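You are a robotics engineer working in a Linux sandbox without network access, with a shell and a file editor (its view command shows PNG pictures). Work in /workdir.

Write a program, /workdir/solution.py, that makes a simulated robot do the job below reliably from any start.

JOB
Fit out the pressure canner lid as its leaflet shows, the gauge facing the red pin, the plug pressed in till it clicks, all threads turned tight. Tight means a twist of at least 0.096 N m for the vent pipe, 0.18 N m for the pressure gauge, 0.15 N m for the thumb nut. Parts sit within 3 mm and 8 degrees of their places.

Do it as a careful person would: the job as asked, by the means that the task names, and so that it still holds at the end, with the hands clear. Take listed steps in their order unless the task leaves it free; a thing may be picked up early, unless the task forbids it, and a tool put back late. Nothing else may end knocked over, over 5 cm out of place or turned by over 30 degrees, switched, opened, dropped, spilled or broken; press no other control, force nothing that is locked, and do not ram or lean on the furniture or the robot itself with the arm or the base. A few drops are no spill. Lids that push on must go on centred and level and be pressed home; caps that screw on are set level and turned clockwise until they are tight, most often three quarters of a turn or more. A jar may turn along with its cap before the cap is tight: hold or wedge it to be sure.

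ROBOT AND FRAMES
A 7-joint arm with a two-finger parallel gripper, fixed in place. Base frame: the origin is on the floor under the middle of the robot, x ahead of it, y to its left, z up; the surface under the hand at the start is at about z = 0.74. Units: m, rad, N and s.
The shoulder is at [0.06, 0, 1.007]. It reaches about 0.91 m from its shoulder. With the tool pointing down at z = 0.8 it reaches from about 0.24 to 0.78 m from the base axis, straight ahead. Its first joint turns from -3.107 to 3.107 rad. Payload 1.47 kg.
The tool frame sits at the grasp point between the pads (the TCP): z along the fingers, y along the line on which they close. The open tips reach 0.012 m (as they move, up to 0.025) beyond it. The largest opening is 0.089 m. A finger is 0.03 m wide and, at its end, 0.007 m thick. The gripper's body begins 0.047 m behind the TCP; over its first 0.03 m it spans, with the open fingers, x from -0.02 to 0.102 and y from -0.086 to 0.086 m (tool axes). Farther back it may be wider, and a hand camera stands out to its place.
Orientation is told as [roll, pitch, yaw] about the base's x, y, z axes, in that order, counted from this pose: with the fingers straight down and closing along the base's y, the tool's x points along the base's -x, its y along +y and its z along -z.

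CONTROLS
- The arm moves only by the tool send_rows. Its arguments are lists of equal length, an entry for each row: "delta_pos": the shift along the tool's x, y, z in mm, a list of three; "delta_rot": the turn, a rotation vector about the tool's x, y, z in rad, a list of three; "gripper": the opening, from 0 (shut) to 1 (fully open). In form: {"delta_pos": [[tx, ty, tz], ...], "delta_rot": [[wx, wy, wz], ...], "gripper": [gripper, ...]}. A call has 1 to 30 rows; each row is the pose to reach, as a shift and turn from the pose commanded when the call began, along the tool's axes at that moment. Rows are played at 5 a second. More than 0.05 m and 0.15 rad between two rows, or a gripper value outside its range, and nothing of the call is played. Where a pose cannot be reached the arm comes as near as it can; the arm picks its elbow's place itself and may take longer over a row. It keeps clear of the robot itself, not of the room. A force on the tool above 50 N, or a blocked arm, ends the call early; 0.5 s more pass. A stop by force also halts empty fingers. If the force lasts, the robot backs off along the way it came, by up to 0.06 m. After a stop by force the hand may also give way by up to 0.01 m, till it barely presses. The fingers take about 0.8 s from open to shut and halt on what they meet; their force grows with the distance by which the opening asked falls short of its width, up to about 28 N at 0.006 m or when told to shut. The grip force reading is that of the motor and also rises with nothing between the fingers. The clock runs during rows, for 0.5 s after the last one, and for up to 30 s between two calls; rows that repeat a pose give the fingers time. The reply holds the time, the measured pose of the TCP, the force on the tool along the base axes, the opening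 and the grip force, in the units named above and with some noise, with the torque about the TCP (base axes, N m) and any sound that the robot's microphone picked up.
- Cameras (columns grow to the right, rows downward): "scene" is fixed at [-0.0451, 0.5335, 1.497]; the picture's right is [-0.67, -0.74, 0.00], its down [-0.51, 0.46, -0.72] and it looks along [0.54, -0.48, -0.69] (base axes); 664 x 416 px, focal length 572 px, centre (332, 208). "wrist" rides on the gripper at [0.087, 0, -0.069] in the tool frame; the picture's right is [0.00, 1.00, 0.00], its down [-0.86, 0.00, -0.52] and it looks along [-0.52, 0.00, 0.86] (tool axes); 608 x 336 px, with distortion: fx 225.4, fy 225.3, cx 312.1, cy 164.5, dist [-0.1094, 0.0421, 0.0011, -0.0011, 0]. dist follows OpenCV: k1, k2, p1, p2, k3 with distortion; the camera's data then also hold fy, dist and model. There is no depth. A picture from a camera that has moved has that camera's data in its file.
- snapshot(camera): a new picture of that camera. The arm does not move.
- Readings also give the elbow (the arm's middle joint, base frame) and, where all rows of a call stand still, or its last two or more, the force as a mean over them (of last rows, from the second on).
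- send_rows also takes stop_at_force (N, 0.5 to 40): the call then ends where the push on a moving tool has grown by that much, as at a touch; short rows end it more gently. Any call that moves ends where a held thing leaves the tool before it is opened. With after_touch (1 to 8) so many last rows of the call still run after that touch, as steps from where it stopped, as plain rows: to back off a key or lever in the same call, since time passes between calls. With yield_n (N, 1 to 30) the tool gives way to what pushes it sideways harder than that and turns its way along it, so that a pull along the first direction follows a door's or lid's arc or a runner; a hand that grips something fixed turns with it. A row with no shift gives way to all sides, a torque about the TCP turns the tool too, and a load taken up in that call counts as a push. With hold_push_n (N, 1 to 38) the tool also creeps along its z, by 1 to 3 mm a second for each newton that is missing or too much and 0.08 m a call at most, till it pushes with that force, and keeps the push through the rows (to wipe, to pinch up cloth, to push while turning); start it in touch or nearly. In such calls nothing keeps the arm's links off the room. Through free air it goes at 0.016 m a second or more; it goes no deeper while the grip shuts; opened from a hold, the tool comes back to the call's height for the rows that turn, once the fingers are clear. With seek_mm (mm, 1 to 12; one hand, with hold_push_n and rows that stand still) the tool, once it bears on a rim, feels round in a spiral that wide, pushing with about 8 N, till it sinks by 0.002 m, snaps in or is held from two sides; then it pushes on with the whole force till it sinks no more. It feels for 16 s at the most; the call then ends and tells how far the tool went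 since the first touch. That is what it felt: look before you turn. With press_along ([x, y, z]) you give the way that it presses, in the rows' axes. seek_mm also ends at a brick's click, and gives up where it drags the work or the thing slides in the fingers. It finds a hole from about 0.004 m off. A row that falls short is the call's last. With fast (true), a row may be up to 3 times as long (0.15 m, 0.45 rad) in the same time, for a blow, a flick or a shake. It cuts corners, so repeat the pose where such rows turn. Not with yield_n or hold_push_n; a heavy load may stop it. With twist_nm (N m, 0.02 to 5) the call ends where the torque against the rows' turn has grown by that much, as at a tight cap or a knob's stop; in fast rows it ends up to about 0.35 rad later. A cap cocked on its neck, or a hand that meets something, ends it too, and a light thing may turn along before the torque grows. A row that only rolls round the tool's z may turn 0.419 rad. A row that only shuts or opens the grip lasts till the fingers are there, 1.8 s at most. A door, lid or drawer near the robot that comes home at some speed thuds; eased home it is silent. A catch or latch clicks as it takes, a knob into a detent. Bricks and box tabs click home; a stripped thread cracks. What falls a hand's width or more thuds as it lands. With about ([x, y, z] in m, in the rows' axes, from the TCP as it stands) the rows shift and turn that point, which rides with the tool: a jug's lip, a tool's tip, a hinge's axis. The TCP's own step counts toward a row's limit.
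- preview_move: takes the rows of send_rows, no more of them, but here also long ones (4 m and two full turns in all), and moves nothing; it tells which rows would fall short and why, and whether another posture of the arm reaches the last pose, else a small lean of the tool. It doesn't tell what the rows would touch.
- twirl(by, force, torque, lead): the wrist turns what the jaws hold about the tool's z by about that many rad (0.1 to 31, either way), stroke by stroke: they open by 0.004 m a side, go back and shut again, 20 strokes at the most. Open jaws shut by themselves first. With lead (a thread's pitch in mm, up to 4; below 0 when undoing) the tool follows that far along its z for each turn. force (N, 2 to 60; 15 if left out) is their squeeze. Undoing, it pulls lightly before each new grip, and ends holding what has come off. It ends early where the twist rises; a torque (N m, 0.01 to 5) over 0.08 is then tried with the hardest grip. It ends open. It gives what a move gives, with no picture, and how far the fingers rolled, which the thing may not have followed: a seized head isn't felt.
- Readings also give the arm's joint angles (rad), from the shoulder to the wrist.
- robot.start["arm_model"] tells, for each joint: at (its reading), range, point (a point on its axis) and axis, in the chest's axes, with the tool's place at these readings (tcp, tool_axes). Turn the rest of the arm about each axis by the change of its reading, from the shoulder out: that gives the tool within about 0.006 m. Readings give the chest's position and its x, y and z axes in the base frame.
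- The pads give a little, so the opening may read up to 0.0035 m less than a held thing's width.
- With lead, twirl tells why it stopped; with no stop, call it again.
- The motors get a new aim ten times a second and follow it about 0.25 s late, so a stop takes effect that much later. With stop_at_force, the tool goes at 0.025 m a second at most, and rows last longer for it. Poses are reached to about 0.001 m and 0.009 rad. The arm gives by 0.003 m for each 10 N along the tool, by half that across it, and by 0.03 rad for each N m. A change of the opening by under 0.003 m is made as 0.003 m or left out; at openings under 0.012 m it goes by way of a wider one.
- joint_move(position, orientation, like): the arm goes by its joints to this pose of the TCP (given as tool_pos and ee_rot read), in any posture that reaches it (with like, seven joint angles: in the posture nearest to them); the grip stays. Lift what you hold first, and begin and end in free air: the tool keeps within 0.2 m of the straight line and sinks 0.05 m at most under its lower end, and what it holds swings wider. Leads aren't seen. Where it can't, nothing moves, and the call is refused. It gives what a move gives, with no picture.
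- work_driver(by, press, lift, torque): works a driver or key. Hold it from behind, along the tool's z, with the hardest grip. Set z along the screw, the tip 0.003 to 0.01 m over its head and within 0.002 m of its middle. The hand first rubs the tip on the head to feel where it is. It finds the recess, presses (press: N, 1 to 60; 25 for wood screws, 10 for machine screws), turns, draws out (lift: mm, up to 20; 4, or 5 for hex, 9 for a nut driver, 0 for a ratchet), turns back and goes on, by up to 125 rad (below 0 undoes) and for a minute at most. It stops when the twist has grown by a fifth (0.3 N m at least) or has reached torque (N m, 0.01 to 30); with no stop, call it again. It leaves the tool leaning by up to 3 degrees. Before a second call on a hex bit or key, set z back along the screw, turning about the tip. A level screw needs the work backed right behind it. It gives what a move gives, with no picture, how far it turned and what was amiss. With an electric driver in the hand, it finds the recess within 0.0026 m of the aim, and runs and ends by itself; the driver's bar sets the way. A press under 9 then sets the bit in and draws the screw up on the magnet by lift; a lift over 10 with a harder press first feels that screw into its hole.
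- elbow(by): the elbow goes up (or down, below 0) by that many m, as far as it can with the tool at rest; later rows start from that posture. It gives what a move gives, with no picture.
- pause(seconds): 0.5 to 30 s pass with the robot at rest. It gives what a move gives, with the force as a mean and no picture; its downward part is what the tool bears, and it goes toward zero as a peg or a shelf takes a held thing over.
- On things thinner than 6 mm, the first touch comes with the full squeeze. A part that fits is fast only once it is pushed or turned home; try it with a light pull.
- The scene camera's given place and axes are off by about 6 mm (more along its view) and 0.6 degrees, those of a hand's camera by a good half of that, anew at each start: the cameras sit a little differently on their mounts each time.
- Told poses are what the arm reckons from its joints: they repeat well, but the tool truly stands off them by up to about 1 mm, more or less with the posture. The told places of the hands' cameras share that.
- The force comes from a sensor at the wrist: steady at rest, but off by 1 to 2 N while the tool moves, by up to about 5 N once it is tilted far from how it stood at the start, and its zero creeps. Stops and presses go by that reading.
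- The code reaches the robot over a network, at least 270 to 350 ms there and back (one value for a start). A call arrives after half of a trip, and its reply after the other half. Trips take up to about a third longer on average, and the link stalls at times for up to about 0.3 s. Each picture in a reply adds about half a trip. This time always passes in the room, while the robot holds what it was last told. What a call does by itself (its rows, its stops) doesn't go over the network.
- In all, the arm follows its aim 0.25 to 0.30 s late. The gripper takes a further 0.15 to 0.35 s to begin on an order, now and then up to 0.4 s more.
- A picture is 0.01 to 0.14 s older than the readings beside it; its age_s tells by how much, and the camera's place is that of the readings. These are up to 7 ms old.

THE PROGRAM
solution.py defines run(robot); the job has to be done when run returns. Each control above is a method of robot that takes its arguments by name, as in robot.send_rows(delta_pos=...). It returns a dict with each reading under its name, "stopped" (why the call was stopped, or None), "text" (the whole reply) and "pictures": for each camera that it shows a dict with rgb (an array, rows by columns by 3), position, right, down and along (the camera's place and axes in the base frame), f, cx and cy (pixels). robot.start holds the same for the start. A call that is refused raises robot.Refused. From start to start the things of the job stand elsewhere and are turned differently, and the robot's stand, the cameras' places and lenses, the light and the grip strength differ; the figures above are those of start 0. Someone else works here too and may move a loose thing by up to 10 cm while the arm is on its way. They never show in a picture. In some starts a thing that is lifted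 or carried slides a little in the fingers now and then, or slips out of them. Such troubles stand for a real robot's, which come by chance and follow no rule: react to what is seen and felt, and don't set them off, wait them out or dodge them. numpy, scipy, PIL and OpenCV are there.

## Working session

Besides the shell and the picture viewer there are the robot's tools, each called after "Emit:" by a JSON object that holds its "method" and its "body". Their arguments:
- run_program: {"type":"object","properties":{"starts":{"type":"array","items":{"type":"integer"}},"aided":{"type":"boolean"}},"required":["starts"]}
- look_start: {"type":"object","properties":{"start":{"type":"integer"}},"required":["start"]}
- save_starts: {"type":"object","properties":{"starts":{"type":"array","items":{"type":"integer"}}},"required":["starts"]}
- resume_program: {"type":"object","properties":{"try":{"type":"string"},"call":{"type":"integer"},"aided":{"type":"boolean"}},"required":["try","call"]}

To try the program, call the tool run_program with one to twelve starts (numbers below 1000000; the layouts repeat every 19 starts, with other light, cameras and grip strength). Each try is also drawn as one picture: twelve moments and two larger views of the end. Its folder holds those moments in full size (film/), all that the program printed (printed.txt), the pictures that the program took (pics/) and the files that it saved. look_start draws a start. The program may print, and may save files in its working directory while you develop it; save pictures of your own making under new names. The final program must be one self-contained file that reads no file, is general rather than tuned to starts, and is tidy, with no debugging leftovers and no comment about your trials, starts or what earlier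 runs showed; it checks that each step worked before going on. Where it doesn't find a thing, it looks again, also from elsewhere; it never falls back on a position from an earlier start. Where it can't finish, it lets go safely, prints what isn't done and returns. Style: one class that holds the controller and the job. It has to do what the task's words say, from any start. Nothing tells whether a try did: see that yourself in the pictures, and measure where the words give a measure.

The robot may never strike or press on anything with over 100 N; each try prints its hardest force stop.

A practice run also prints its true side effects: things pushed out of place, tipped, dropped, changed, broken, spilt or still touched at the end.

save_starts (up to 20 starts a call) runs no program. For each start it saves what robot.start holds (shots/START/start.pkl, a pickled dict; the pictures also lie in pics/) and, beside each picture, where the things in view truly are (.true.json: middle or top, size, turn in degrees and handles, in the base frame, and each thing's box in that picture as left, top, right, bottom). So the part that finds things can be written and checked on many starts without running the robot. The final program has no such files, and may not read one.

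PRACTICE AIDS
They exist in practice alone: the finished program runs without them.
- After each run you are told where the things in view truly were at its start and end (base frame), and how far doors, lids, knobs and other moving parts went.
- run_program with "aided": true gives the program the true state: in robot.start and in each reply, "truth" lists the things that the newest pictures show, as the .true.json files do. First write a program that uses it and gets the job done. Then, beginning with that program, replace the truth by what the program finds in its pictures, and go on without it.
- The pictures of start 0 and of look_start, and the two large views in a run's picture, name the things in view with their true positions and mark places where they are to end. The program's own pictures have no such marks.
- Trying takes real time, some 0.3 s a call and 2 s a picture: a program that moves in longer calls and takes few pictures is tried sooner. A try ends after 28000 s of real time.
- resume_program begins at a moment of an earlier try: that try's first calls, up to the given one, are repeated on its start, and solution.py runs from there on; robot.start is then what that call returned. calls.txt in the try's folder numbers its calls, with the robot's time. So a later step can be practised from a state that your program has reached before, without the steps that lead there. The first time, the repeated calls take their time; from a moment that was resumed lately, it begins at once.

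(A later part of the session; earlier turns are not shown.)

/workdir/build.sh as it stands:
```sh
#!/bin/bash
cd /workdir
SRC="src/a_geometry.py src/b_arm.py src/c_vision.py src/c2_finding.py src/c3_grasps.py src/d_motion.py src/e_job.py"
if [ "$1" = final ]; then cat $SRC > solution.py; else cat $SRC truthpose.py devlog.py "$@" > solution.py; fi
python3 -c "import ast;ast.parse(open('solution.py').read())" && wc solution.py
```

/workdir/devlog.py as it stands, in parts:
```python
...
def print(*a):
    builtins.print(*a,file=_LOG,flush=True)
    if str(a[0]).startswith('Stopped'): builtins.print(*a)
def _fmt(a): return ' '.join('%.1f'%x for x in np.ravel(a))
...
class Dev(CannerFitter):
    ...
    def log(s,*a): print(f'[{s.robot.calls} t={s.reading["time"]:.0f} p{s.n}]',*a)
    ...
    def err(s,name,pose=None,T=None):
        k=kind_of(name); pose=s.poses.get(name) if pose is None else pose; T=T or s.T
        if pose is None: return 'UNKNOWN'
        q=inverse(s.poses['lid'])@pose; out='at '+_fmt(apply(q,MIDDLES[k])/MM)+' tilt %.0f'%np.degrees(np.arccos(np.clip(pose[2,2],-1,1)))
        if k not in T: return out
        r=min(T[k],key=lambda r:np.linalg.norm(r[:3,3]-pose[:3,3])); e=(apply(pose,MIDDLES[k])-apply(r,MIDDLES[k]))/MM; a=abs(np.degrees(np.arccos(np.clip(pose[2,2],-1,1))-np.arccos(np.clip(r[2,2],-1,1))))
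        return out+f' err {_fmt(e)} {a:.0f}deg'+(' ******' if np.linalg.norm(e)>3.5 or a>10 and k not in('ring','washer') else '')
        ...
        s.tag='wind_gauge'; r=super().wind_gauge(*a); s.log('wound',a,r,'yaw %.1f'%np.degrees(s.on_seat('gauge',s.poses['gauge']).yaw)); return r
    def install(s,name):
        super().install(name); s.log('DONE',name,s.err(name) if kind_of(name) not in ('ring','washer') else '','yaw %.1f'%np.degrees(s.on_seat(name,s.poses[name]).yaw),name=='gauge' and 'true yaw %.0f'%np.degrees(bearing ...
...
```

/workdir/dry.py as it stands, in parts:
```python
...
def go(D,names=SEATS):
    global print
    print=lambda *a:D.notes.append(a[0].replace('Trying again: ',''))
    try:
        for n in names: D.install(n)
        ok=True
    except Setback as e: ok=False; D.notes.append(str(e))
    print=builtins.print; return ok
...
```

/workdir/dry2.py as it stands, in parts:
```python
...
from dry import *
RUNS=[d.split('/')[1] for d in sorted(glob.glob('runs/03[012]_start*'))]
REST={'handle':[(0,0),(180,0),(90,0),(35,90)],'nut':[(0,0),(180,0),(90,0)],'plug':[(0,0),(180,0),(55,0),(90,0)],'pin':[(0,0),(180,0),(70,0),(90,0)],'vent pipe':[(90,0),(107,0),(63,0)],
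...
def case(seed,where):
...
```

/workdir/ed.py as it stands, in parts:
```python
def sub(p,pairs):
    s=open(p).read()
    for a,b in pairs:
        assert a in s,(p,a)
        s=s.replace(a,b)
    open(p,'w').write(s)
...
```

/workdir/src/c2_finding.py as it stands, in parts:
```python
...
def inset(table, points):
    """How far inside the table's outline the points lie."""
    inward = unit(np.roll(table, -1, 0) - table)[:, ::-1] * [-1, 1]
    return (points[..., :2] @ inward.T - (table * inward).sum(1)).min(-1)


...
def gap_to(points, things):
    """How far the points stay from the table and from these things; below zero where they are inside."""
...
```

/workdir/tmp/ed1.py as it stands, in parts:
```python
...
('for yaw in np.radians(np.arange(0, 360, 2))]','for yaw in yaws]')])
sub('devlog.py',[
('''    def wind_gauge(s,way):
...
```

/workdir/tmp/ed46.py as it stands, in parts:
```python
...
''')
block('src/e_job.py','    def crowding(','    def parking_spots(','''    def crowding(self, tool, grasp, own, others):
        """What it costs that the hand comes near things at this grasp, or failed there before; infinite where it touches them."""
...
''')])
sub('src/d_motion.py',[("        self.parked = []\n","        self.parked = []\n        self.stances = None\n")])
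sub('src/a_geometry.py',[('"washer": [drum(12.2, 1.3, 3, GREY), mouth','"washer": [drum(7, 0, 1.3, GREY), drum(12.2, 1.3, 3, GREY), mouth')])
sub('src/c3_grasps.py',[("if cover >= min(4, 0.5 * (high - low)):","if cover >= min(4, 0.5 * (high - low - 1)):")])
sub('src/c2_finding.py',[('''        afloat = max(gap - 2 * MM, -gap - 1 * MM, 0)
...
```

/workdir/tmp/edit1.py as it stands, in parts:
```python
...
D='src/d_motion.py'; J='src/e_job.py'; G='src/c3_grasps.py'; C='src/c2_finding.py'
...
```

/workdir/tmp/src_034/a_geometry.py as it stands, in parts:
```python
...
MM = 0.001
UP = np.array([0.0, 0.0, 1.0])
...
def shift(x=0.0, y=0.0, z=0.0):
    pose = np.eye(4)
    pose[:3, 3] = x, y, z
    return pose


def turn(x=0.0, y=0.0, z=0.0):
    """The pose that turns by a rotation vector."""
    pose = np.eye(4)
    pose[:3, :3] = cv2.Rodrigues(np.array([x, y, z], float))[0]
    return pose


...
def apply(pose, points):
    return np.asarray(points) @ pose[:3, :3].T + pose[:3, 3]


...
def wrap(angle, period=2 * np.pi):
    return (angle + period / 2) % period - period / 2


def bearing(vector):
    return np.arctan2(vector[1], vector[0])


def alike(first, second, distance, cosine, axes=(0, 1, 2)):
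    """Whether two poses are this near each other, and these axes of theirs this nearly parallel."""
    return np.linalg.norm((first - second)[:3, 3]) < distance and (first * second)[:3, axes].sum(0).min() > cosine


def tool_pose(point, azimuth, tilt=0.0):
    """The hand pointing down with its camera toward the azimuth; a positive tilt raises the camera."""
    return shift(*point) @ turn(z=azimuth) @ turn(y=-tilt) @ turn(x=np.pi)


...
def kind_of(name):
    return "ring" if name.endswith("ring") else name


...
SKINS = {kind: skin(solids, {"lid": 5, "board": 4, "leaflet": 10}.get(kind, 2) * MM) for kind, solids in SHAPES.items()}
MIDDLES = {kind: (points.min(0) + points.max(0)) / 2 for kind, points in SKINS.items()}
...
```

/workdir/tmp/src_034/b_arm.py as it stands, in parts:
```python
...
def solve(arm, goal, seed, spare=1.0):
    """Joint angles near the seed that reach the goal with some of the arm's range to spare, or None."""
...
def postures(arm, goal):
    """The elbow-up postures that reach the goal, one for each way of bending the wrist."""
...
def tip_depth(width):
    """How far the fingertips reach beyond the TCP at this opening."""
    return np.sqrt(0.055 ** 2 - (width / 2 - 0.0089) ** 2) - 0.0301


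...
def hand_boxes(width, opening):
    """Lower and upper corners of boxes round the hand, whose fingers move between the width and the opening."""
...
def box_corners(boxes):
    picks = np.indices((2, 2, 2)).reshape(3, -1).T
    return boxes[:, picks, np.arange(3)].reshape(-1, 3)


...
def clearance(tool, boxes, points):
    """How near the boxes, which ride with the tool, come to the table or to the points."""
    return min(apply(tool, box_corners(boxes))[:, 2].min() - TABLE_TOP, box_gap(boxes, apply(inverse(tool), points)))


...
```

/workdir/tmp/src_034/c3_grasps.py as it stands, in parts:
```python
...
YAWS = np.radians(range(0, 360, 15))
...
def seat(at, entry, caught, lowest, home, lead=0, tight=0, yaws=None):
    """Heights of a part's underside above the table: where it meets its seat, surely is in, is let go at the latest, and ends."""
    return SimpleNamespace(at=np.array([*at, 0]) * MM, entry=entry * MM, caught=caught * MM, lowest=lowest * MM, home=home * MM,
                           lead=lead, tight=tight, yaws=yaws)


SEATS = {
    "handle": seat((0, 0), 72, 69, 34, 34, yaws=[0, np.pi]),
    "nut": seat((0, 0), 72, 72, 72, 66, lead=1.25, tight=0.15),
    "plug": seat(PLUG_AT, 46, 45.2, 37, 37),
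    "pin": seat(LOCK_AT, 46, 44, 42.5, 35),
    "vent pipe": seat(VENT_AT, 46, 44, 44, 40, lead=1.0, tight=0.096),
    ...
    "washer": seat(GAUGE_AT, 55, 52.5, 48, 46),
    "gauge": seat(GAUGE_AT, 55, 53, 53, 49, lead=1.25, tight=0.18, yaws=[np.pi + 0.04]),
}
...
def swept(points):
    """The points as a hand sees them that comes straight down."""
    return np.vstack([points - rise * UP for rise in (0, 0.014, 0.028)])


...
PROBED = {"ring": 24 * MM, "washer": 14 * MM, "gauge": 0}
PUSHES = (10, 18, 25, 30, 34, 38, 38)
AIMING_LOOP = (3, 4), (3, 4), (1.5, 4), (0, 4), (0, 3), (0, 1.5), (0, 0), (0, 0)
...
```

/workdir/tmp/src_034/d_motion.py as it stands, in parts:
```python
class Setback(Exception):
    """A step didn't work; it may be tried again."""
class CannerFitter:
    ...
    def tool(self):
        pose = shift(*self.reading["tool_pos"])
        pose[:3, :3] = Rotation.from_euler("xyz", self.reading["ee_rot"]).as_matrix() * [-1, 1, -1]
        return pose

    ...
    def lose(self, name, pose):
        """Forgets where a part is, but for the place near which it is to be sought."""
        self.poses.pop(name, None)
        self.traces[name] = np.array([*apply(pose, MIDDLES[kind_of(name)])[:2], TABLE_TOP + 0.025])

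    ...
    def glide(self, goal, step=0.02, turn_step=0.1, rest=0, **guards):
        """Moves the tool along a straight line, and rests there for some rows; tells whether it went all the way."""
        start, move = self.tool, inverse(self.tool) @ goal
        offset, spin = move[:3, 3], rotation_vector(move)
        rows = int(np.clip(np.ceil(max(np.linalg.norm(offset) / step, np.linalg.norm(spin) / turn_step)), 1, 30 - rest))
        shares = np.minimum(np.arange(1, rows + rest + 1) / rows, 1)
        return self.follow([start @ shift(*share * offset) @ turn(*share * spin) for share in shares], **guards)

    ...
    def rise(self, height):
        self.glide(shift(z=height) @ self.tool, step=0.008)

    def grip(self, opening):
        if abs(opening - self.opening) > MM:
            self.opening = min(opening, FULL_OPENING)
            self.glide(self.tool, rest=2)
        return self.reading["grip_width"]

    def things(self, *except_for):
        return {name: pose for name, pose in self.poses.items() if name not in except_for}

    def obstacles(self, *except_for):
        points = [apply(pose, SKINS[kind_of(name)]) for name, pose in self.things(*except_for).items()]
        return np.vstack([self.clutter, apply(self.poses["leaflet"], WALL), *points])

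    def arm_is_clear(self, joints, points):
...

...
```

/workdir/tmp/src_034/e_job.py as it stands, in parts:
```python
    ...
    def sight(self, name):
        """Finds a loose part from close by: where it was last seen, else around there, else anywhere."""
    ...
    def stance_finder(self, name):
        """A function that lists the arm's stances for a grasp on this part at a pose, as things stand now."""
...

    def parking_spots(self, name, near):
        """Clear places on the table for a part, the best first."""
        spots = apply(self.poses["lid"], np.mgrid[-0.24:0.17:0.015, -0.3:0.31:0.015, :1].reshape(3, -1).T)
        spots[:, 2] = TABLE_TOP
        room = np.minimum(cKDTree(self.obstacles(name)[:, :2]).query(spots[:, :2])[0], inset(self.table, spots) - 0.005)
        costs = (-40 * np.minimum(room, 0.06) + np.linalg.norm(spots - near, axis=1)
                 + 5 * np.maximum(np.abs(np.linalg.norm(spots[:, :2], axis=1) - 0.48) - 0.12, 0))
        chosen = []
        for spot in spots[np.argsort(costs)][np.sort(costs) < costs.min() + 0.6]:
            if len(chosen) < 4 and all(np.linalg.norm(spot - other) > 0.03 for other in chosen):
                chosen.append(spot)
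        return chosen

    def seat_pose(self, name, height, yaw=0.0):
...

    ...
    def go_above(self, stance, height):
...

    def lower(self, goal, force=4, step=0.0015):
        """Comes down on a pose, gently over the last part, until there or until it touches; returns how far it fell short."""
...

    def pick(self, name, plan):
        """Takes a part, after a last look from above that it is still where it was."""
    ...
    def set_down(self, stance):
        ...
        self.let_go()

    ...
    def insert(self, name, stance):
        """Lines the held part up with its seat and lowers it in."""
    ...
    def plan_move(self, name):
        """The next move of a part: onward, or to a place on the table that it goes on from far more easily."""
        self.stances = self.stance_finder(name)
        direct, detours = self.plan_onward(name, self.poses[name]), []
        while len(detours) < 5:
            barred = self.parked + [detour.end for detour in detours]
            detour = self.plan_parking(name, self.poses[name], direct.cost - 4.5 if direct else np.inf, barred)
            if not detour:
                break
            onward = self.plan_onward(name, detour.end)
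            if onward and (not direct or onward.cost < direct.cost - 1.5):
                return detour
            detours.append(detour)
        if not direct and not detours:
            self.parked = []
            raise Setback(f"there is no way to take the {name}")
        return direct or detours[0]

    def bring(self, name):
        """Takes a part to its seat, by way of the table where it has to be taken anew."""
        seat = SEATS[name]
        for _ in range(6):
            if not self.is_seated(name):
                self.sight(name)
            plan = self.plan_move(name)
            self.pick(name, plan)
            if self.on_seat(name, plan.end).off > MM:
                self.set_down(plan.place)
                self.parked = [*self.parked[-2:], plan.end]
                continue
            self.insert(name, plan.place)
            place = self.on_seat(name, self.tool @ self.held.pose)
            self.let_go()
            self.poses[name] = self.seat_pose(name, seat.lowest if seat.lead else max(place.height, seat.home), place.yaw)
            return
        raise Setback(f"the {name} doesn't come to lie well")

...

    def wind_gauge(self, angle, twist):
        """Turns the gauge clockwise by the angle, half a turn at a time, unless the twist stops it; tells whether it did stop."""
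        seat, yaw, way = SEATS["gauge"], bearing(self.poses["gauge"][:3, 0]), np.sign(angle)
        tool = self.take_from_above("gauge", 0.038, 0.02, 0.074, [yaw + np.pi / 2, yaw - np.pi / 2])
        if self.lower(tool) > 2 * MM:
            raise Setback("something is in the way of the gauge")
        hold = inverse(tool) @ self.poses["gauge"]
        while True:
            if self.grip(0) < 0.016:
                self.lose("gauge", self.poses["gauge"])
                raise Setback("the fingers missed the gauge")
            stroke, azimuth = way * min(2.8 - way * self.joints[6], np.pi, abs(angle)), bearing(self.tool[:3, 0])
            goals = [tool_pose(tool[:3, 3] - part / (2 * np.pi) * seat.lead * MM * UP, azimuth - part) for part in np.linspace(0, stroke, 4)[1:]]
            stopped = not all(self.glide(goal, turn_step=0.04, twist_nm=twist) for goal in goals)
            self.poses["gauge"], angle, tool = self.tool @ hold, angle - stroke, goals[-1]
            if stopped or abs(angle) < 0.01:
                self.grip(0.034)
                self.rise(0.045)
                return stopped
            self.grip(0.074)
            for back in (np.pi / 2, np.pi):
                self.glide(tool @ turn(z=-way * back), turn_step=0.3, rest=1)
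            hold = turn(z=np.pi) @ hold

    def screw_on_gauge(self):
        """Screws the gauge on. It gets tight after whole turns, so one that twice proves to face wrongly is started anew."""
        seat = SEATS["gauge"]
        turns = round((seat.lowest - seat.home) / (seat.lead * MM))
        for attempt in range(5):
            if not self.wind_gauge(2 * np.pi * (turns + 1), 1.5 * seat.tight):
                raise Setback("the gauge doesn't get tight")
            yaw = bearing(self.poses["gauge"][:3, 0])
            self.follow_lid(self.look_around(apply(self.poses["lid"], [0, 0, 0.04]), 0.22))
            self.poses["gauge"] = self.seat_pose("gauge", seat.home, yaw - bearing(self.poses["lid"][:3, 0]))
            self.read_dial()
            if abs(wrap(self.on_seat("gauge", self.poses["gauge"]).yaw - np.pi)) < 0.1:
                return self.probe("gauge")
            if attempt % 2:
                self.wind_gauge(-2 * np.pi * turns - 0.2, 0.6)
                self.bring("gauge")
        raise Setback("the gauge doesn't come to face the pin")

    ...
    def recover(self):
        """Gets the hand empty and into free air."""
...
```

Emit:
{"method": "resume_program", "body": {"try": "034_start141", "call": 550, "aided": true}}

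```text
start 141: the program ran to its end; ended at 1565 s after 135 calls; force stops 0; side effects: none; picture: runs/037_start141/film.png
truly, at the start (base frame, m): lid handle middle [0.319, 0.591, 0.756], turned -63.0 degrees; lock pin middle [0.624, 0.346, 0.751], turned -172.0 degrees; regulator weight middle [0.149, 0.438, 0.76], turned 87.0 degrees; weight ring middle [0.222, 0.531, 0.744], turned 138.0 degrees; weight ring middle [0.408, 0.596, 0.744], turned -171.0 degrees; gauge washer middle [0.228, 0.414, 0.756], turned -46.0 degrees; thumb nut middle [0.302, 0.53, 0.746], turned 166.0 degrees; safety plug middle [0.368, 0.199, 0.749], turned 0.0 degrees; vent pipe middle [0.553, 0.13, 0.75], turned 112.0 degrees; pressure gauge middle [0.539, 0.193, 0.768], turned -20.0 degrees; long rail middle [0.103, 0.576, 0.762], turned -45.0 degrees; long rail middle [0.134, 0.544, 0.762], turned -45.0 degrees; washer rest middle [0.228, 0.414, 0.747], turned -46.0 degrees; towel holder middle [0.046, 0.753, 0.749], turned -45.0 degrees; short rail middle [0.231, 0.641, 0.762], turned -45.0 degrees
truly, at the end (base frame, m): lid handle middle [0.44, 0.383, 0.79], turned -45.0 degrees; lock pin middle [0.391, 0.334, 0.786], turned 160.0 degrees; regulator weight middle [0.461, 0.31, 0.82], turned 12.0 degrees; weight ring middle [0.46, 0.31, 0.82], turned 109.0 degrees; weight ring middle [0.461, 0.309, 0.811], turned 158.0 degrees; gauge washer middle [0.488, 0.429, 0.787], turned -105.0 degrees; thumb nut middle [0.44, 0.383, 0.812], turned -48.0 degrees; safety plug middle [0.367, 0.403, 0.787], turned 29.0 degrees; vent pipe middle [0.46, 0.31, 0.801], turned -134.0 degrees; pressure gauge middle [0.487, 0.43, 0.823], turned -55.0 degrees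; pressure canner lid middle [0.44, 0.383, 0.776], turned -45.0 degrees; canner lid leaflet middle [0.611, 0.554, 0.883], turned -45.0 degrees; fittings board middle [0.613, 0.237, 0.753], turned -48.0 degrees; washer rest middle [0.228, 0.414, 0.747], turned -46.0 degrees; short rail middle [0.231, 0.641, 0.762], turned -45.0 degrees; short rail middle [0.296, 0.706, 0.762], turned -45.0 degrees
```

```bash
cd /workdir && grep -E 'cw|##|crack' runs/037_start141/log.txt | cut -c1-130 | sed 's/pressure //g'
```

```text
## truth start {'gauge': -44.0, 'canner lid': -45.0}
  g cw 0.17 mean 0.157 [ 0.35 -0.16  0.28] [0.13, 0.18] 0.0201
  g cw -0.80 mean -0.017 [-0.21 -0.05  0.21] [0.18, 0.18] 0.0201
  g cw -1.83 mean -0.030 [ 0.   -0.12  0.03] [0.21, -0.04] 0.0201
  g cw -2.81 mean 0.077 [0.06 0.03 0.14] [0.1, -0.23] 0.0201
  g cw -3.78 mean -0.047 [ 0.11 -0.13 -0.12] [-0.18, 0.21] 0.0201
  g cw -4.81 mean 0.020 [-0.1   0.1   0.06] [-0.19, -0.14] 0.0201
  g cw -5.90 mean -0.037 [-0.06  0.01 -0.06] [0.04, 0.01] 0.0201
  g cw -6.88 mean 0.020 [ 0.04  0.04 -0.02] [-0.08, -0.02] 0.0201
  g cw -7.91 mean 0.017 [ 0.01  0.06 -0.02] [0.01, 0.02] 0.0201
  g cw -11.92 mean -0.023 [-0.02 -0.03 -0.02] [-0.02, -0.09] 0.0201
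  g cw -15.99 mean -0.007 [-0.01 -0.01  0.  ] [0.06, -0.03] 0.0201
  g cw -19.71 mean 0.030 [0.02 0.03 0.04] [-0.13, 0.05] 0.0201
  g cw -23.84 mean 0.017 [-0.01  0.03  0.03] [-0.14, -0.01] 0.0201
  g cw -27.90 mean -0.003 [ 0.    0.02 -0.03] [0.01, -0.03] 0.0201
## truth undone {'gauge': -16.0, 'canner lid': -45.0}
  g cw -23.84 mean 0.037 [0.04 0.04 0.03] [-0.06, 0.05] 0.0201
  g cw -19.71 mean 0.013 [ 0.03 -0.02  0.03] [-0.07, 0.08] 0.0201
  g cw -15.99 mean 0.013 [ 0.03  0.02 -0.01] [-0.01, 0.05] 0.0201
  g cw -12.09 mean 0.020 [-0.01  0.04  0.03] [-0.12, -0.08] 0.0201
  g cw -7.79 mean 0.043 [0.05 0.06 0.02] [-0.06, -0.12] 0.0201
  g cw -6.82 mean 0.020 [ 0.02  0.05 -0.01] [-0.15, -0.03] 0.0201
  g cw -5.79 mean 0.007 [ 0.09 -0.03 -0.04] [-0.03, -0.01] 0.0201
  g cw -4.93 mean 0.030 [ 0.1   0.01 -0.02] [0.06, -0.11] 0.0201
  g cw -3.90 mean 0.060 [ 0.16  0.1  -0.08] [0.05, 0.11] 0.0201
  g cw -2.92 mean 0.047 [ 0.21 -0.04 -0.03] [0.07, 0.1] 0.0201
  g cw -1.89 mean 0.060 [0.07 0.02 0.09] [0.21, -0.04] 0.0201
  g cw -0.97 mean 0.067 [0.02 0.14 0.04] [-0.31, -0.02] 0.0201
  g cw -0.11 mean 0.157 [ 0.3  -0.08  0.25] [-0.07, 0.0] 0.0201
## truth back {'gauge': -44.0, 'canner lid': -45.0}
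  g cw 0.80 mean 0.223 [0.38 0.01 0.28] [-0.08, -0.01] 0.0201
  g cw 1.78 mean 0.300 [0.43 0.15 0.32] [-0.04, -0.03] 0.0201
  g cw 2.81 mean 0.103 [0.24 0.   0.07] [0.07, 0.15] 0.0201
## truth more {'gauge': -47.0, 'canner lid': -45.0}
  g cw 3.72 mean 0.273 [ 0.4   0.43 -0.01] [-0.22, -0.18] 0.0201
  g cw 4.93 mean 0.210 [0.37 0.2  0.06] [-0.22, -0.13] 0.0201
  g cw 5.56 mean 0.417 [0.48 0.28 0.49] [0.08, 0.2] 0.0201
## truth more {'gauge': -49.0, 'canner lid': -45.0}
  g cw 6.59 mean 0.423 [0.68 0.46 0.13] [-0.24, -0.17] 0.0201
  g cw 7.51 mean 0.287 [0.44 0.23 0.19] [-0.31, -0.31] 0.0201
  g cw 8.37 mean 0.393 [0.46 0.53 0.19] [-0.2, -0.22] 0.0201
## truth more {'gauge': -52.0, 'canner lid': -45.0}
  g cw 9.28 mean 0.543 [0.43 0.62 0.58] [0.18, 0.33] 0.0204
  g cw 10.31 mean 0.537 [0.58 0.72 0.31] [-0.02, 0.1] 0.0204
  g cw 11.17 mean 0.537 [0.56 0.75 0.3 ] [-0.14, -0.1] 0.0204
## truth more {'gauge': -55.0, 'canner lid': -45.0}
## truth released {'gauge': -55.0, 'canner lid': -45.0}
```

```bash
cd /workdir; cat > tmp/ed48.py <<'E'
from ed import *
sub('src/c3_grasps.py',[('yaws=[np.pi + 0.04]','yaws=[np.pi + 0.08]')])
sub('src/e_job.py',[
('''    def wind_gauge(self, angle, twist):
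        """Turns the gauge clockwise by the angle, half a turn at a time, unless the twist stops it; tells whether it did stop."""
''','''    def draw_tight(self, twist):
        """Turns on a degree at a time until the twist, which reads unsteadily, averages this much; tells whether it does."""
        twists = []
        for _ in range(8):
            self.glide(self.tool @ turn(z=np.radians(1)))
            twists.append(self.reading["moment"][2])
            if len(twists) > 3 and np.mean(twists[-3:]) > twist:
                return True
        return False

    def wind_gauge(self, angle, twist):
        """Turns the gauge clockwise by the angle, half a turn at a time, unless the twist stops it; tells whether it is tight."""
'''),
('''            self.poses["gauge"], angle, tool = self.tool @ hold, angle - stroke, goals[-1]
''','''            tight = stopped and way > 0 and self.draw_tight(1.3 * seat.tight)
            self.poses["gauge"], angle, tool = self.tool @ hold, angle - stroke, goals[-1]
'''),
('''                self.rise(0.045)
                return stopped
''','''                self.rise(0.045)
                return tight
'''),
('self.wind_gauge(-2 * np.pi * turns - 0.2, 0.6)','self.wind_gauge(-2 * np.pi * turns - 0.2, 1.0)'),
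('''        if not direct and not detours:
            self.parked = []
            raise Setback(f"there is no way to take the {name}")
        return direct or detours[0]
''','''        return direct or next(iter(detours), None)

    def plan_drag(self, name):
        """A stance with the shut fingertips on top of a part, and the clear shift that takes it farthest into the open."""
        own, others, points = apply(self.poses[name], SKINS[kind_of(name)]), self.things(name), self.obstacles(name)
        foot, top = np.array([*own.mean(0)[:2], own[:, 2].min()]), own[own[:, 2] > own[:, 2].max() - MM].mean(0)
        raised = cKDTree(points[points[:, 2] > foot[2] + 3 * MM, :2])
        moves = [length * turn(z=yaw)[:3, 0] for length in (0.015, 0.03, 0.045) for yaw in YAWS]
        moves = [move for move in moves if gap_to((foot + 1.2 * move - 3 * MM * UP)[None], others) < 0
                 and all(gap_to(own + share * move + 2 * MM * UP, others) > -MM for share in (0.3, 0.6, 1))]
        tools = [tool_pose(top, azimuth, tilt) @ shift(aside, 0, -tip_depth(0)) for tilt, aside in FINGERTIP_LEANS for azimuth in YAWS]
        boxes, near = hand_boxes(0, 0), swept(points[np.linalg.norm(points - top, axis=1) < 0.3])
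        stances = [SimpleNamespace(tool=tool, joints=joints) for tool in tools if clearance(tool, boxes, near) > MM
                   for joints in postures(self.arm, tool) if self.arm_is_clear(joints, points)]
        for move in sorted(moves, key=lambda move: self.cramping((foot + move)[None], raised)[0]):
            for stance in stances:
                end = shift(*move) @ stance.tool
                if (not any(alike(failed, stance.tool, 0.005, 0.97) for failed in self.failed)
                        and min(clearance(tool, boxes, near) for tool in (end, (end + stance.tool) / 2)) > MM
                        and solve(self.arm, end, stance.joints, spare=0) is not None):
                    return stance, move
        raise Setback(f"there is no way to take the {name}")

    def drag(self, name):
        """Draws a part that is too hemmed in to be gripped into the open, by pressing on its top."""
        stance, move = self.plan_drag(name)
        self.grip(0)
        self.go_above(stance, 0.03)
        self.failed.append(stance.tool)
        self.lower(shift(z=-3 * MM) @ stance.tool, force=3, step=MM)
        self.glide(shift(*move) @ self.tool, step=2 * MM, hold_push_n=4, press_along=(-self.tool[2, :3]).tolist())
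        self.rise(0.03)
        self.poses[name] = shift(*move) @ self.poses[name]
'''),
('''            plan = self.plan_move(name)
''','''            plan = self.plan_move(name)
            if not plan:
                self.parked = []
                self.drag(name)
                continue
'''),
('''    def parking_spots(self, name, near):
''','''    def cramping(self, spots, tree):
        """What it costs that spots are near the table's edge or the points of the tree, or are awkward to reach."""
        room = np.minimum(tree.query(spots[:, :2])[0], inset(self.table, spots) - 0.005)
        return -40 * np.minimum(room, 0.06) + 5 * np.maximum(np.abs(np.linalg.norm(spots[:, :2], axis=1) - 0.48) - 0.12, 0)

    def parking_spots(self, name, near):
'''),
('''        room = np.minimum(cKDTree(self.obstacles(name)[:, :2]).query(spots[:, :2])[0], inset(self.table, spots) - 0.005)
        costs = (-40 * np.minimum(room, 0.06) + np.linalg.norm(spots - near, axis=1)
                 + 5 * np.maximum(np.abs(np.linalg.norm(spots[:, :2], axis=1) - 0.48) - 0.12, 0))
''','''        costs = self.cramping(spots, cKDTree(self.obstacles(name)[:, :2])) + np.linalg.norm(spots - near, axis=1)
'''),
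])
sub('src/d_motion.py',[('PUSHES = ','''# The hand's tilts for pressing on a part, each with the shift that brings the lowest of the fingertips over it.
FINGERTIP_LEANS = [(0, 0), (0, 0.01), (0, -0.01), (0.35, 0.014), (-0.35, -0.014), (0.7, 0.014)]
PUSHES = ''')])
sub('devlog.py',[('''    def install(s,name):''','''    def draw_tight(s,t):
        y=bearing(s.tool[:3,0]); c=s.robot.calls; r=super().draw_tight(t); s.log('draw_tight',r,s.robot.calls-c,'steps %.1f deg'%np.degrees(wrap(y-bearing(s.tool[:3,0]))),'M',s.reading['moment'][2]); return r
    def plan_drag(s,name):
        t0=time.time(); st,m=super().plan_drag(name); s.log('DRAG',name,s.err(name),'move',_fmt(s.poses['lid'][:3,:3].T@m/MM),'tilt %.0f'%np.degrees(np.arccos(-st.tool[2,2])),'%.0fs'%(time.time()-t0)); return st,m
    def install(s,name):''')])
E
PYTHONPATH=. python3 tmp/ed48.py && cat > tmp/p6.py <<'E'
from dry2 import *
for t,a in FINGERTIP_LEANS:
    T=tool_pose([0,0,0],0,t)@shift(a,0,-tip_depth(0)); c=apply(T,box_corners(hand_boxes(0,0)[[0,3]])); print(t,a,np.round(c[np.argsort(c[:,2])[:8:3]]/MM,1).tolist())
for where,seeds in(('lid',(9,14,17,33,49,70,73,74)),('table',(2,32,146,151))):
  for seed in seeds:
    c=case(seed,where); D,name,text=c; t0=time.time(); log=[]
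    od=D.plan_drag
    def pd(n):
        st,m=od(n); log.append((np.round(D.poses['lid'][:3,:3].T@m/MM)[:2].tolist(),round(np.degrees(np.arccos(min(1,-st.tool[2,2])))))); return st,m
    D.plan_drag=pd; ok=go(D,[name])
    print('ok  ' if ok else 'FAIL',text,'%.0fs'%(time.time()-t0),list(dict.fromkeys(D.notes))[:4],[float(c) for n,c in D.picks],log,flush=True)
E
OMP_NUM_THREADS=1 PYTHONPATH=$PYTHONPATH:. python3 tmp/p6.py
```

```text
Traceback (most recent call last):
  File "/workdir/tmp/ed48.py", line 88, in <module>
    sub('src/d_motion.py',[('PUSHES = ','''# The hand's tilts for pressing on a part, each with the shift that brings the lowest of the fingertips over it.
    ~~~^^^^^^^^^^^^^^^^^^^^^^^^^^^^^^^^^^^^^^^^^^^^^^^^^^^^^^^^^^^^^^^^^^^^^^^^^^^^^^^^^^^^^^^^^^^^^^^^^^^^^^^^^^^^^^^^^^^^^^^^^^^^^^^^^^^^^^^^^^^^^^^^^^^^
  File "/workdir/ed.py", line 4, in sub
    assert a in s,(p,a)
           ^^^^^^
AssertionError: ('src/d_motion.py', 'PUSHES = ')
Traceback (most recent call last):
  File "/workdir/tmp/p6.py", line 7, in <module>
    t0=time.time(); p=F.plan_parking(name,np.inf); print(run,n,say(p),time.time()-t0)
                      ~~~~~~~~~~~~~~^^^^^^^^^^^^^
  File "<string>", line 1316, in plan_parking
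TypeError: 'float' object is not subscriptable
```

```bash
cd /workdir && grep -l 'PUSHES = ' src/*.py && python3 - <<'E'
s=open('tmp/ed48.py').read(); i=s.index("sub('src/d_motion.py'")
open('tmp/ed48b.py','w').write('from ed import *\n'+s[i:].replace("sub('src/d_motion.py'","sub('src/c3_grasps.py'"))
E
PYTHONPATH=. python3 tmp/ed48b.py; cat > tmp/p6.py <<'E'
from dry2 import *
for t,a in FINGERTIP_LEANS:
    T=tool_pose([0,0,0],0,t)@shift(a,0,-tip_depth(0)); c=apply(T,box_corners(hand_boxes(0,0)[[0,3]])); print(t,a,np.round(c[np.argsort(c[:,2])[:8:3]]/MM,1).tolist())
for where,seeds in(('lid',(9,14,17,33,49,70,73,74)),('table',(2,32,146,151))):
  for seed in seeds:
    c=case(seed,where); D,name,text=c; t0=time.time(); log=[]
    od=D.plan_drag
    def pd(n):
        st,m=od(n); log.append((np.round(D.poses['lid'][:3,:3].T@m/MM)[:2].tolist(),round(np.degrees(np.arccos(min(1,-st.tool[2,2])))))); return st,m
    D.plan_drag=pd; ok=go(D,[name])
    print('ok  ' if ok else 'FAIL',text,'%.0fs'%(time.time()-t0),list(dict.fromkeys(D.notes))[:4],[float(c) for n,c in D.picks],log,flush=True)
E
sed -i "s/glob.glob('runs\/03\[012\]_start\*')/glob.glob('runs\/03[012]_start*')/" dry2.py; OMP_NUM_THREADS=1 PYTHONPATH=$PYTHONPATH:. python3 tmp/p6.py
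```

```text
src/c3_grasps.py
0 0 [[-15.0, 0.0, 0.0], [15.0, 0.0, 0.0], [-15.0, 0.0, 0.0]]
0 0.01 [[-5.0, 0.0, 0.0], [25.0, 0.0, 0.0], [-5.0, 0.0, 0.0]]
0 -0.01 [[-25.0, 0.0, 0.0], [5.0, 0.0, 0.0], [-25.0, 0.0, 0.0]]
0.35 0.014 [[-0.9, 0.0, -0.3], [-0.9, 8.0, -0.3], [27.2, -8.0, 9.9]]
-0.35 -0.014 [[0.9, -8.0, -0.3], [0.9, 0.0, -0.3], [-27.2, 0.0, 9.9]]
0.7 0.014 [[-0.8, 0.0, -0.6], [-0.8, 8.0, -0.6], [-9.8, 0.0, 10.1]]
ok   9 127 lid washer at [-38.  19.] tilt 0 10s [] [6.8] [([-39.0, 22.0], 0)]
ok   14 121 lid washer at [-25.  36.] tilt 0 18s [] [6.8] [([-13.0, -8.0], 0), ([-43.0, 12.0], 0)]
ok   17 133 lid washer at [-51. -21.] tilt 0 11s [] [6.7] [([12.0, 43.0], 20)]
ok   33 135 lid vent pipe at [-25.  46.] tilt 107 14s [] [1.3, 2.2] [([-21.0, -21.0], 0)]
ok   49 119 lid pin at [-19.  22.] tilt 90 9s [] [6.9] [([-14.0, 4.0], 0)]
ok   70 131 lid pin at [ -8. -53.] tilt 70 5s [] [4.2] [([32.0, -32.0], 0)]
ok   73 134 lid vent pipe at [-8. 44.] tilt 63 5s [] [2.2] [([23.0, 39.0], 0)]
FAIL 74 122 lid washer at [ 4. 32.] tilt 0 7s ['there is no way to take the washer.', 'stuck'] [] []
ok   2 134 table plug at [  67. -163.] tilt 180 18s [] [5.2, 4.4] [([39.0, 22.0], 0)]
FAIL 32 135 table nut at [159. 281.] tilt 180 4s ['there is no way to take the nut.', 'stuck'] [] []
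FAIL 146 135 table washer at [147. -80.] tilt 0 2s ['there is no way to take the washer.', 'stuck'] [] []
ok   151 132 table vent pipe at [ -30. -250.] tilt 90 10s [] [2.3, 2.6] [([-14.0, -4.0], 0)]
```

```bash
cd /workdir && ls runs/034_start141/v_01[6-9]* && cat > tmp/x_drag.py <<'E'
def go(F):
    F.rise(0.03)
    def test(name):
        try:
            F.sight(name); a=apply(F.poses[name],MIDDLES[kind_of(name)]); F.drag(name); b=apply(F.poses[name],MIDDLES[kind_of(name)]); F.sight(name); c=apply(F.poses[name],MIDDLES[kind_of(name)])
            print('## drag',name,'asked',_fmt((b-a)/MM),'got',_fmt((c-a)/MM),F.err(name))
        except Setback as e: print('## drag',name,'setback',e); F.recover()
    for name in ('nut','plug','pin','vent pipe','first ring'): test(name)
    name='washer'; F.sight(name); F.stances=F.stance_finder(name)
    plan=F.plan(name,F.poses[name],[F.poses['lid']@shift(0.04,0.05,0.0345)@turn(z=y) for y in YAWS]); F.pick(name,plan); F.set_down(plan.place)
    test('washer'); test('washer')
E
python3 mkres.py 034_start141 18 tmp/x_drag.py
```

```text
runs/034_start141/v_016_hover_handle.pkl
runs/034_start141/v_017_inspect_handle.pkl
runs/034_start141/v_018_inspect_handle.pkl
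runs/034_start141/v_019_sight_nut.pkl
  1744  29997 483329 solution.py
resume at call 72
```

Emit:
{"method": "resume_program", "body": {"try": "034_start141", "call": 72, "aided": true}}

```text
start 141: the program ran to its end; ended at 561 s after 212 calls; force stops 0; side effects: none; picture: runs/038_start141/film.png
truly, at the start (base frame, m): lid handle middle [0.319, 0.591, 0.756], turned -63.0 degrees; lock pin middle [0.624, 0.346, 0.751], turned -172.0 degrees; regulator weight middle [0.149, 0.438, 0.76], turned 87.0 degrees; weight ring middle [0.222, 0.531, 0.744], turned 138.0 degrees; weight ring middle [0.408, 0.596, 0.744], turned -171.0 degrees; gauge washer middle [0.228, 0.414, 0.756], turned -46.0 degrees; thumb nut middle [0.302, 0.53, 0.746], turned 166.0 degrees; safety plug middle [0.368, 0.199, 0.749], turned 0.0 degrees; vent pipe middle [0.553, 0.13, 0.75], turned 112.0 degrees; pressure gauge middle [0.539, 0.193, 0.768], turned -20.0 degrees; long rail middle [0.103, 0.576, 0.762], turned -45.0 degrees; long rail middle [0.134, 0.544, 0.762], turned -45.0 degrees; washer rest middle [0.228, 0.414, 0.747], turned -46.0 degrees; towel holder middle [0.046, 0.753, 0.749], turned -45.0 degrees; short rail middle [0.231, 0.641, 0.762], turned -45.0 degrees
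truly, at the end (base frame, m): lid handle middle [0.442, 0.385, 0.79], turned -45.0 degrees; lock pin middle [0.628, 0.361, 0.751], turned -172.0 degrees; regulator weight middle [0.149, 0.438, 0.76], turned 87.0 degrees; weight ring middle [0.222, 0.531, 0.744], turned 138.0 degrees; weight ring middle [0.37, 0.574, 0.744], turned -171.0 degrees; gauge washer middle [0.422, 0.48, 0.775], turned -29.0 degrees; thumb nut middle [0.302, 0.515, 0.746], turned 166.0 degrees; safety plug middle [0.401, 0.199, 0.749], turned 155.0 degrees; vent pipe middle [0.511, 0.13, 0.75], turned 111.0 degrees; pressure gauge middle [0.539, 0.194, 0.768], turned -20.0 degrees; pressure canner lid middle [0.442, 0.385, 0.776], turned -45.0 degrees; canner lid leaflet middle [0.611, 0.554, 0.883], turned -45.0 degrees; washer rest middle [0.228, 0.414, 0.747], turned -46.0 degrees; short rail middle [0.231, 0.641, 0.762], turned -45.0 degrees; short rail middle [0.296, 0.706, 0.762], turned -45.0 degrees; long rail middle [0.231, 0.705, 0.762], turned -45.0 degrees
```

```bash
cd /workdir && grep -vE 'plan ' runs/038_start141/log.txt | cut -c1-150
```

```text
[10 t=146 p3] search nut 0.06 3 match 0.52 at 3.2 201.1 6.6 tilt 0 err -0.2 -0.5 0.0 0deg
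[10 t=146 p3] DRAG nut at 3.2 201.1 6.6 tilt 0 err -0.2 -0.5 0.0 0deg move -10.6 -10.6 0.0 tilt 0 1s
[15 t=162 p3]    lowered short by 3.1
   [16] t=164 send_rows z 37.3 w 0.0 F -0.4 1.4 4.4 M [0.0, 0.03, 0.0] |  |  
[27 t=180 p6] search nut 0.06 3 match 0.55 at -7.1 191.0 6.7 tilt 0 err -0.2 0.0 0.1 0deg
## drag nut asked 0.0 -15.0 0.0 got -0.1 -14.5 0.1 at -7.1 191.0 6.7 tilt 0 err -0.2 0.0 0.1 0deg
[36 t=197 p9] search plug 0.06 3 match 0.71 at -183.7 -79.4 9.5 tilt 0 err 0.1 0.0 0.0 0deg
[36 t=197 p9] DRAG plug at -183.7 -79.4 9.5 tilt 0 err 0.1 0.0 0.0 0deg move 31.8 -31.8 0.0 tilt 0 0s
[41 t=211 p9]    lowered short by 3.1
   [42] t=217 send_rows z 42.3 w 0.0 F 0.5 0.0 1.3 M [-0.01, -0.02, 0.0] |  |  
[53 t=234 p12] search plug 0.06 3 match 0.75 at -160.7 -102.7 10.3 tilt 180 err -0.2 -0.2 0.8 0deg
## drag plug asked 45.0 0.0 0.0 got 32.7 -0.3 0.8 at -160.7 -102.7 10.3 tilt 180 err -0.2 -0.2 0.8 0deg
[62 t=250 p15] search pin 0.06 3 match 0.62 at 101.6 -156.7 11.0 tilt 0 err 0.4 0.1 0.0 0deg
[62 t=250 p15] DRAG pin at 101.6 -156.7 11.0 tilt 0 err 0.4 0.1 0.0 0deg move 13.0 7.5 0.0 tilt 0 1s
[67 t=266 p15]    lowered short by 3.2
   [68] t=268 send_rows z 46.3 w 0.0 F -0.4 -1.4 4.6 M [-0.03, 0.0, 0.0] |  |  
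[81 t=291 p18] search pin 0.06 3 match 0.66 at 114.3 -149.4 11.2 tilt 0 err 0.3 -0.8 0.2 0deg
## drag pin asked 3.9 14.5 0.0 got 3.9 14.1 0.2 at 114.3 -149.4 11.2 tilt 0 err 0.3 -0.8 0.2 0deg
[90 t=307 p21] search vent pipe 0.06 3 match 0.40 at -102.3 -259.0 10.8 tilt 90 err -0.3 -0.4 0.8 0deg
[90 t=307 p21] DRAG vent pipe at -102.3 -259.0 10.8 tilt 90 err -0.3 -0.4 0.8 0deg move -31.8 31.8 0.0 tilt 0 1s
[95 t=323 p21]    lowered short by 1.1
   [96] t=329 send_rows z 43.6 w 0.0 F 1.5 -0.1 3.2 M [-0.01, -0.06, -0.01] |  |  
[107 t=348 p24] search vent pipe 0.06 3 match 0.41 at -132.6 -229.3 10.8 tilt 90 err -0.7 -0.8 0.8 0deg
## drag vent pipe asked -45.0 0.0 0.0 got -42.4 -0.3 0.0 at -132.6 -229.3 10.8 tilt 90 err -0.7 -0.8 0.8 0deg
[118 t=371 p27] search first ring 0.06 3 match 0.68 at 125.0 173.2 4.5 tilt 0 err -0.3 -0.1 0.0 0deg
[118 t=371 p27] DRAG first ring at 125.0 173.2 4.5 tilt 0 err -0.3 -0.1 0.0 0deg move -43.5 11.6 0.0 tilt 0 0s
[124 t=389 p27]    lowered short by 3.2
   [125] t=395 send_rows z 33.4 w 0.0 F 1.3 0.5 4.0 M [-0.03, -0.03, 0.01] |  |  
[136 t=414 p30] search first ring 0.06 3 match 0.69 at 82.5 184.7 4.7 tilt 0 err -0.5 -0.0 0.2 0deg
## drag first ring asked -39.0 -22.5 0.0 got -38.2 -21.9 0.2 at 82.5 184.7 4.7 tilt 0 err -0.5 -0.0 0.2 0deg
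[145 t=429 p33] search washer 0.06 3 match 0.75 at -131.2 171.7 17.3 tilt 0 err -0.3 -0.3 1.3 0deg
[151 t=446 p34]    lowered short by 1.0
[153 t=450 p34] picked washer width 24.1 match 0.80
[157 t=460 p34]    lowered: part at 40.7 50.1 36.0 F -0.3 -0.2 0.5 
[169 t=481 p37] search washer 0.06 3 match 0.57 at 38.6 49.6 36.0 tilt 0 err 0.0 -0.6 -0.0 0deg
[169 t=481 p37] DRAG washer at 38.6 49.6 36.0 tilt 0 err 0.0 -0.6 -0.0 0deg move 21.2 21.2 0.0 tilt 0 1s
[174 t=494 p37]    lowered short by 2.8
   [175] t=498 send_rows z 61.4 w 0.0 F -0.1 -1.3 4.6 M [-0.01, -0.07, 0.0] |  |  
[186 t=515 p40] search washer 0.06 3 match 0.56 at 56.6 67.2 35.9 tilt 0 err 0.3 -0.4 -0.1 0deg
## drag washer asked 0.0 30.0 0.0 got 0.3 25.2 -0.0 at 56.6 67.2 35.9 tilt 0 err 0.3 -0.4 -0.1 0deg
[195 t=529 p43] search washer 0.06 3 match 0.59 at 56.7 67.5 35.8 tilt 0 err 0.2 -0.1 -0.2 0deg
[195 t=529 p43] DRAG washer at 56.7 67.5 35.8 tilt 0 err 0.2 -0.1 -0.2 0deg move -3.9 14.5 0.0 tilt 0 1s
[200 t=542 p43]    lowered short by 3.0
   [201] t=544 send_rows z 61.3 w 0.0 F 1.0 -0.9 3.9 M [0.02, -0.06, 0.0] |  |  
[212 t=561 p46] search washer 0.06 3 match 0.56 at 52.6 81.3 35.5 tilt 0 err -0.5 -0.3 0.5 9deg
## drag washer asked -13.0 7.5 0.0 got -12.7 6.8 -0.3 at 52.6 81.3 35.5 tilt 0 err -0.5 -0.3 0.5 9deg
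```

```bash
cd /workdir; cp -r src tmp/src_038; ls runs/034_start141/v_07[4-7]* && cat > tmp/x_gdrop.py <<'E'
def go(F):
    F.rise(0.05); F.poses['washer']=F.seat_pose('washer',SEATS['washer'].home)
    spots=[(0.06,-0.055),(0.062,0.04),(0.105,-0.02)]; insert=F.insert
    def dropping(name,stance):
        if not spots: return insert(name,stance)
        seat=SEATS[name]; F.go_above(stance,seat.entry+0.014-seat.lowest); u,v=spots.pop(0)
        F.glide(shift(*F.poses['lid'][:3,:3]@[u-0.066,v,0])@F.tool,rest=2); print('## drop at',u,v)
        F.opening=F.held.width+8*MM; F.glide(F.tool,rest=5)
        pose=F.tool@F.held.pose; F.held=None; F.lose(name,pose); raise Setback('dropped by test')
    F.insert=dropping
    F.install('gauge')
E
python3 mkres.py 034_start141 75 tmp/x_gdrop.py
```

```text
runs/034_start141/v_074_hover_washer.pkl
runs/034_start141/v_075_probe.pkl
runs/034_start141/v_076_sight_gauge.pkl
runs/034_start141/v_077_sight_gauge.pkl
  1744  29998 483289 solution.py
resume at call 415
```

Emit:
{"method": "resume_program", "body": {"try": "034_start141", "call": 415, "aided": true}}

```text
start 141: the program ran to its end; ended at 1913 s after 401 calls; force stops 0; side effects: none; picture: runs/039_start141/film.png
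truly, at the start (base frame, m): lid handle middle [0.319, 0.591, 0.756], turned -63.0 degrees; lock pin middle [0.624, 0.346, 0.751], turned -172.0 degrees; regulator weight middle [0.149, 0.438, 0.76], turned 87.0 degrees; weight ring middle [0.222, 0.531, 0.744], turned 138.0 degrees; weight ring middle [0.408, 0.596, 0.744], turned -171.0 degrees; gauge washer middle [0.228, 0.414, 0.756], turned -46.0 degrees; thumb nut middle [0.302, 0.53, 0.746], turned 166.0 degrees; safety plug middle [0.368, 0.199, 0.749], turned 0.0 degrees; vent pipe middle [0.553, 0.13, 0.75], turned 112.0 degrees; pressure gauge middle [0.539, 0.193, 0.768], turned -20.0 degrees; long rail middle [0.103, 0.576, 0.762], turned -45.0 degrees; long rail middle [0.134, 0.544, 0.762], turned -45.0 degrees; washer rest middle [0.228, 0.414, 0.747], turned -46.0 degrees; towel holder middle [0.046, 0.753, 0.749], turned -45.0 degrees; short rail middle [0.231, 0.641, 0.762], turned -45.0 degrees
truly, at the end (base frame, m): lid handle middle [0.441, 0.382, 0.79], turned -45.0 degrees; lock pin middle [0.392, 0.333, 0.786], turned 160.0 degrees; regulator weight middle [0.461, 0.309, 0.82], turned 12.0 degrees; weight ring middle [0.461, 0.31, 0.82], turned 109.0 degrees; weight ring middle [0.462, 0.309, 0.811], turned 158.0 degrees; thumb nut middle [0.441, 0.383, 0.812], turned -48.0 degrees; safety plug middle [0.368, 0.403, 0.787], turned 29.0 degrees; vent pipe middle [0.461, 0.309, 0.801], turned -134.0 degrees; pressure gauge middle [0.488, 0.429, 0.823], turned -45.0 degrees; pressure canner lid middle [0.441, 0.383, 0.776], turned -45.0 degrees; canner lid leaflet middle [0.613, 0.557, 0.883], turned -45.0 degrees; fittings board middle [0.613, 0.237, 0.753], turned -48.0 degrees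; washer rest middle [0.228, 0.414, 0.747], turned -46.0 degrees; short rail middle [0.231, 0.641, 0.762], turned -45.0 degrees; short rail middle [0.296, 0.706, 0.762], turned -45.0 degrees; long rail middle [0.134, 0.544, 0.762], turned -45.0 degrees
```

```bash
cd /workdir && grep -vE 'plan |   lid' runs/039_start141/log.txt | cut -c1-140 | head -70
```

```text
[11 t=1061 p3] search gauge 0.06 3 match 0.53 at -65.8 -203.7 27.8 tilt 90 err 0.7 0.0 -0.3 0deg
[20 t=1090 p4] picked gauge width 52.0 match 0.68
[25 t=1103 p4]    lowered: part at -150.0 -195.2 1.4 F -0.2 -0.6 0.2 
[38 t=1123 p7] search gauge 0.06 3 match 0.32 at -150.1 -195.5 34.5 tilt 0 err 0.6 0.0 0.0 0deg
   print 0.0362
[52 t=1152 p10] picked gauge width 20.1 match 0.28
## drop at 0.06 -0.055
Trying again: dropped by test.
[69 t=1179 p13] search gauge 0.16 3 match 0.27 at 59.0 -53.9 68.5 tilt 0 err -0.7 0.1 -0.6 0deg
[78 t=1199 p16] search gauge 0.06 3 match 0.24 at 58.6 -53.3 68.7 tilt 0 err -1.4 0.3 -0.4 0deg
   print -0.0466
[92 t=1233 p19] picked gauge width 20.1 match 0.52
## drop at 0.062 0.04
Trying again: dropped by test.
[108 t=1258 p22] search gauge 0.16 3 match 0.26 at 59.2 39.1 68.7 tilt 0 err -0.7 -1.2 -0.4 0deg
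[117 t=1278 p25] search gauge 0.06 3 match 0.05 NOT FOUND
[126 t=1293 p28] search gauge 0.16 3 match 0.27 at 59.0 39.3 68.5 tilt 0 err -0.9 -1.2 -0.6 0deg
[135 t=1312 p31] search gauge 0.06 3 match 0.15 NOT FOUND
[144 t=1327 p34] search gauge 0.16 3 match 0.27 at 59.1 39.3 68.5 tilt 0 err -0.8 -1.1 -0.5 0deg
[153 t=1345 p37] search gauge 0.06 3 match 0.16 NOT FOUND
[162 t=1360 p40] search gauge 0.16 3 match 0.28 at 60.4 39.6 68.5 tilt 0 err -0.1 0.1 -0.6 0deg
[171 t=1378 p43] search gauge 0.06 3 match 0.20 NOT FOUND
[180 t=1392 p46] search gauge 0.16 3 match 0.30 at 60.1 39.7 68.5 tilt 0 err -0.5 -0.1 -0.5 0deg
[189 t=1411 p49] search gauge 0.06 3 match 0.20 NOT FOUND
[198 t=1425 p52] search gauge 0.16 3 match 0.29 at 60.3 39.6 68.5 tilt 0 err -0.2 -0.1 -0.6 0deg
Trying again: the gauge isn't to be found.
[209 t=1446 p55] search gauge 0.06 3 match 0.20 at 60.1 40.5 68.5 tilt 0 err -1.0 0.5 -0.6 0deg
   print 0.0298
[223 t=1476 p58] picked gauge width 20.1 match 0.39
## drop at 0.105 -0.02
Trying again: dropped by test.
[239 t=1500 p61] search gauge 0.16 3 match 0.38 at 141.0 -51.8 15.7 tilt 100 err -0.5 -0.1 0.7 1deg
[250 t=1528 p64] search gauge 0.06 3 match 0.36 at 141.1 -51.6 14.8 tilt 99 err -0.6 0.1 -0.2 0deg
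[258 t=1551 p65] picked gauge width 51.7 match 0.40
[263 t=1562 p65]    lowered: part at -35.3 252.3 9.4 F 0.1 0.0 1.6 
[275 t=1580 p68] search gauge 0.06 3 match 0.56 at -14.6 224.2 11.2 tilt 90 err -0.0 -0.2 1.1 0deg
[283 t=1602 p69] picked gauge width 52.0 match 0.68
   [285] REFUSED joint_move it found no way there; nothing moved
[290 t=1617 p69]    lowered: part at -89.9 254.7 1.1 F -0.7 -0.6 1.2 
[303 t=1638 p72] search gauge 0.06 3 match 0.32 at -90.6 255.4 34.5 tilt 0 err -0.7 0.8 0.0 0deg
   print 0.0387
[317 t=1666 p75] picked gauge width 20.1 match 0.33
[320 t=1671 p76] hold gauge shift -0.0 0.3 1.5 at 65.3 0.5 102.6 tilt 1 err 0.1 -0.0 -1.4 1deg
[325 t=1682 p76]    lowered: part at 66.1 0.4 52.3 F -0.5 0.7 -1.0 aim 3: 0.22
[326 t=1684 p76]    lowered: part at 66.1 0.4 52.3 F -0.5 0.4 0.3 
[328 t=1688 p76]    engages True 1 F -0.9 0.3 -5.5
   [375] t=1869 send_rows z 111.8 w 20.1 F -2.2 -1.0 -0.3 M [-0.24, -0.19, -0.28] | stopped in row 27: the torque grew by the amount asked; 
[379 t=1874 p77] draw_tight True 4 steps 2.8 deg M 0.32
[381 t=1878 p77] wound (25.132741228718345, 0.27) True yaw 179.6
   print 0.0439
[400 t=1912 p82]    lowered short by 4.1
[401 t=1913 p82] probe gauge 0.1
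[401 t=1913 p82] DONE gauge at 66.0 -0.0 83.6 tilt 0 err 0.2 0.2 0.7 0deg yaw 179.3 true yaw 180
```

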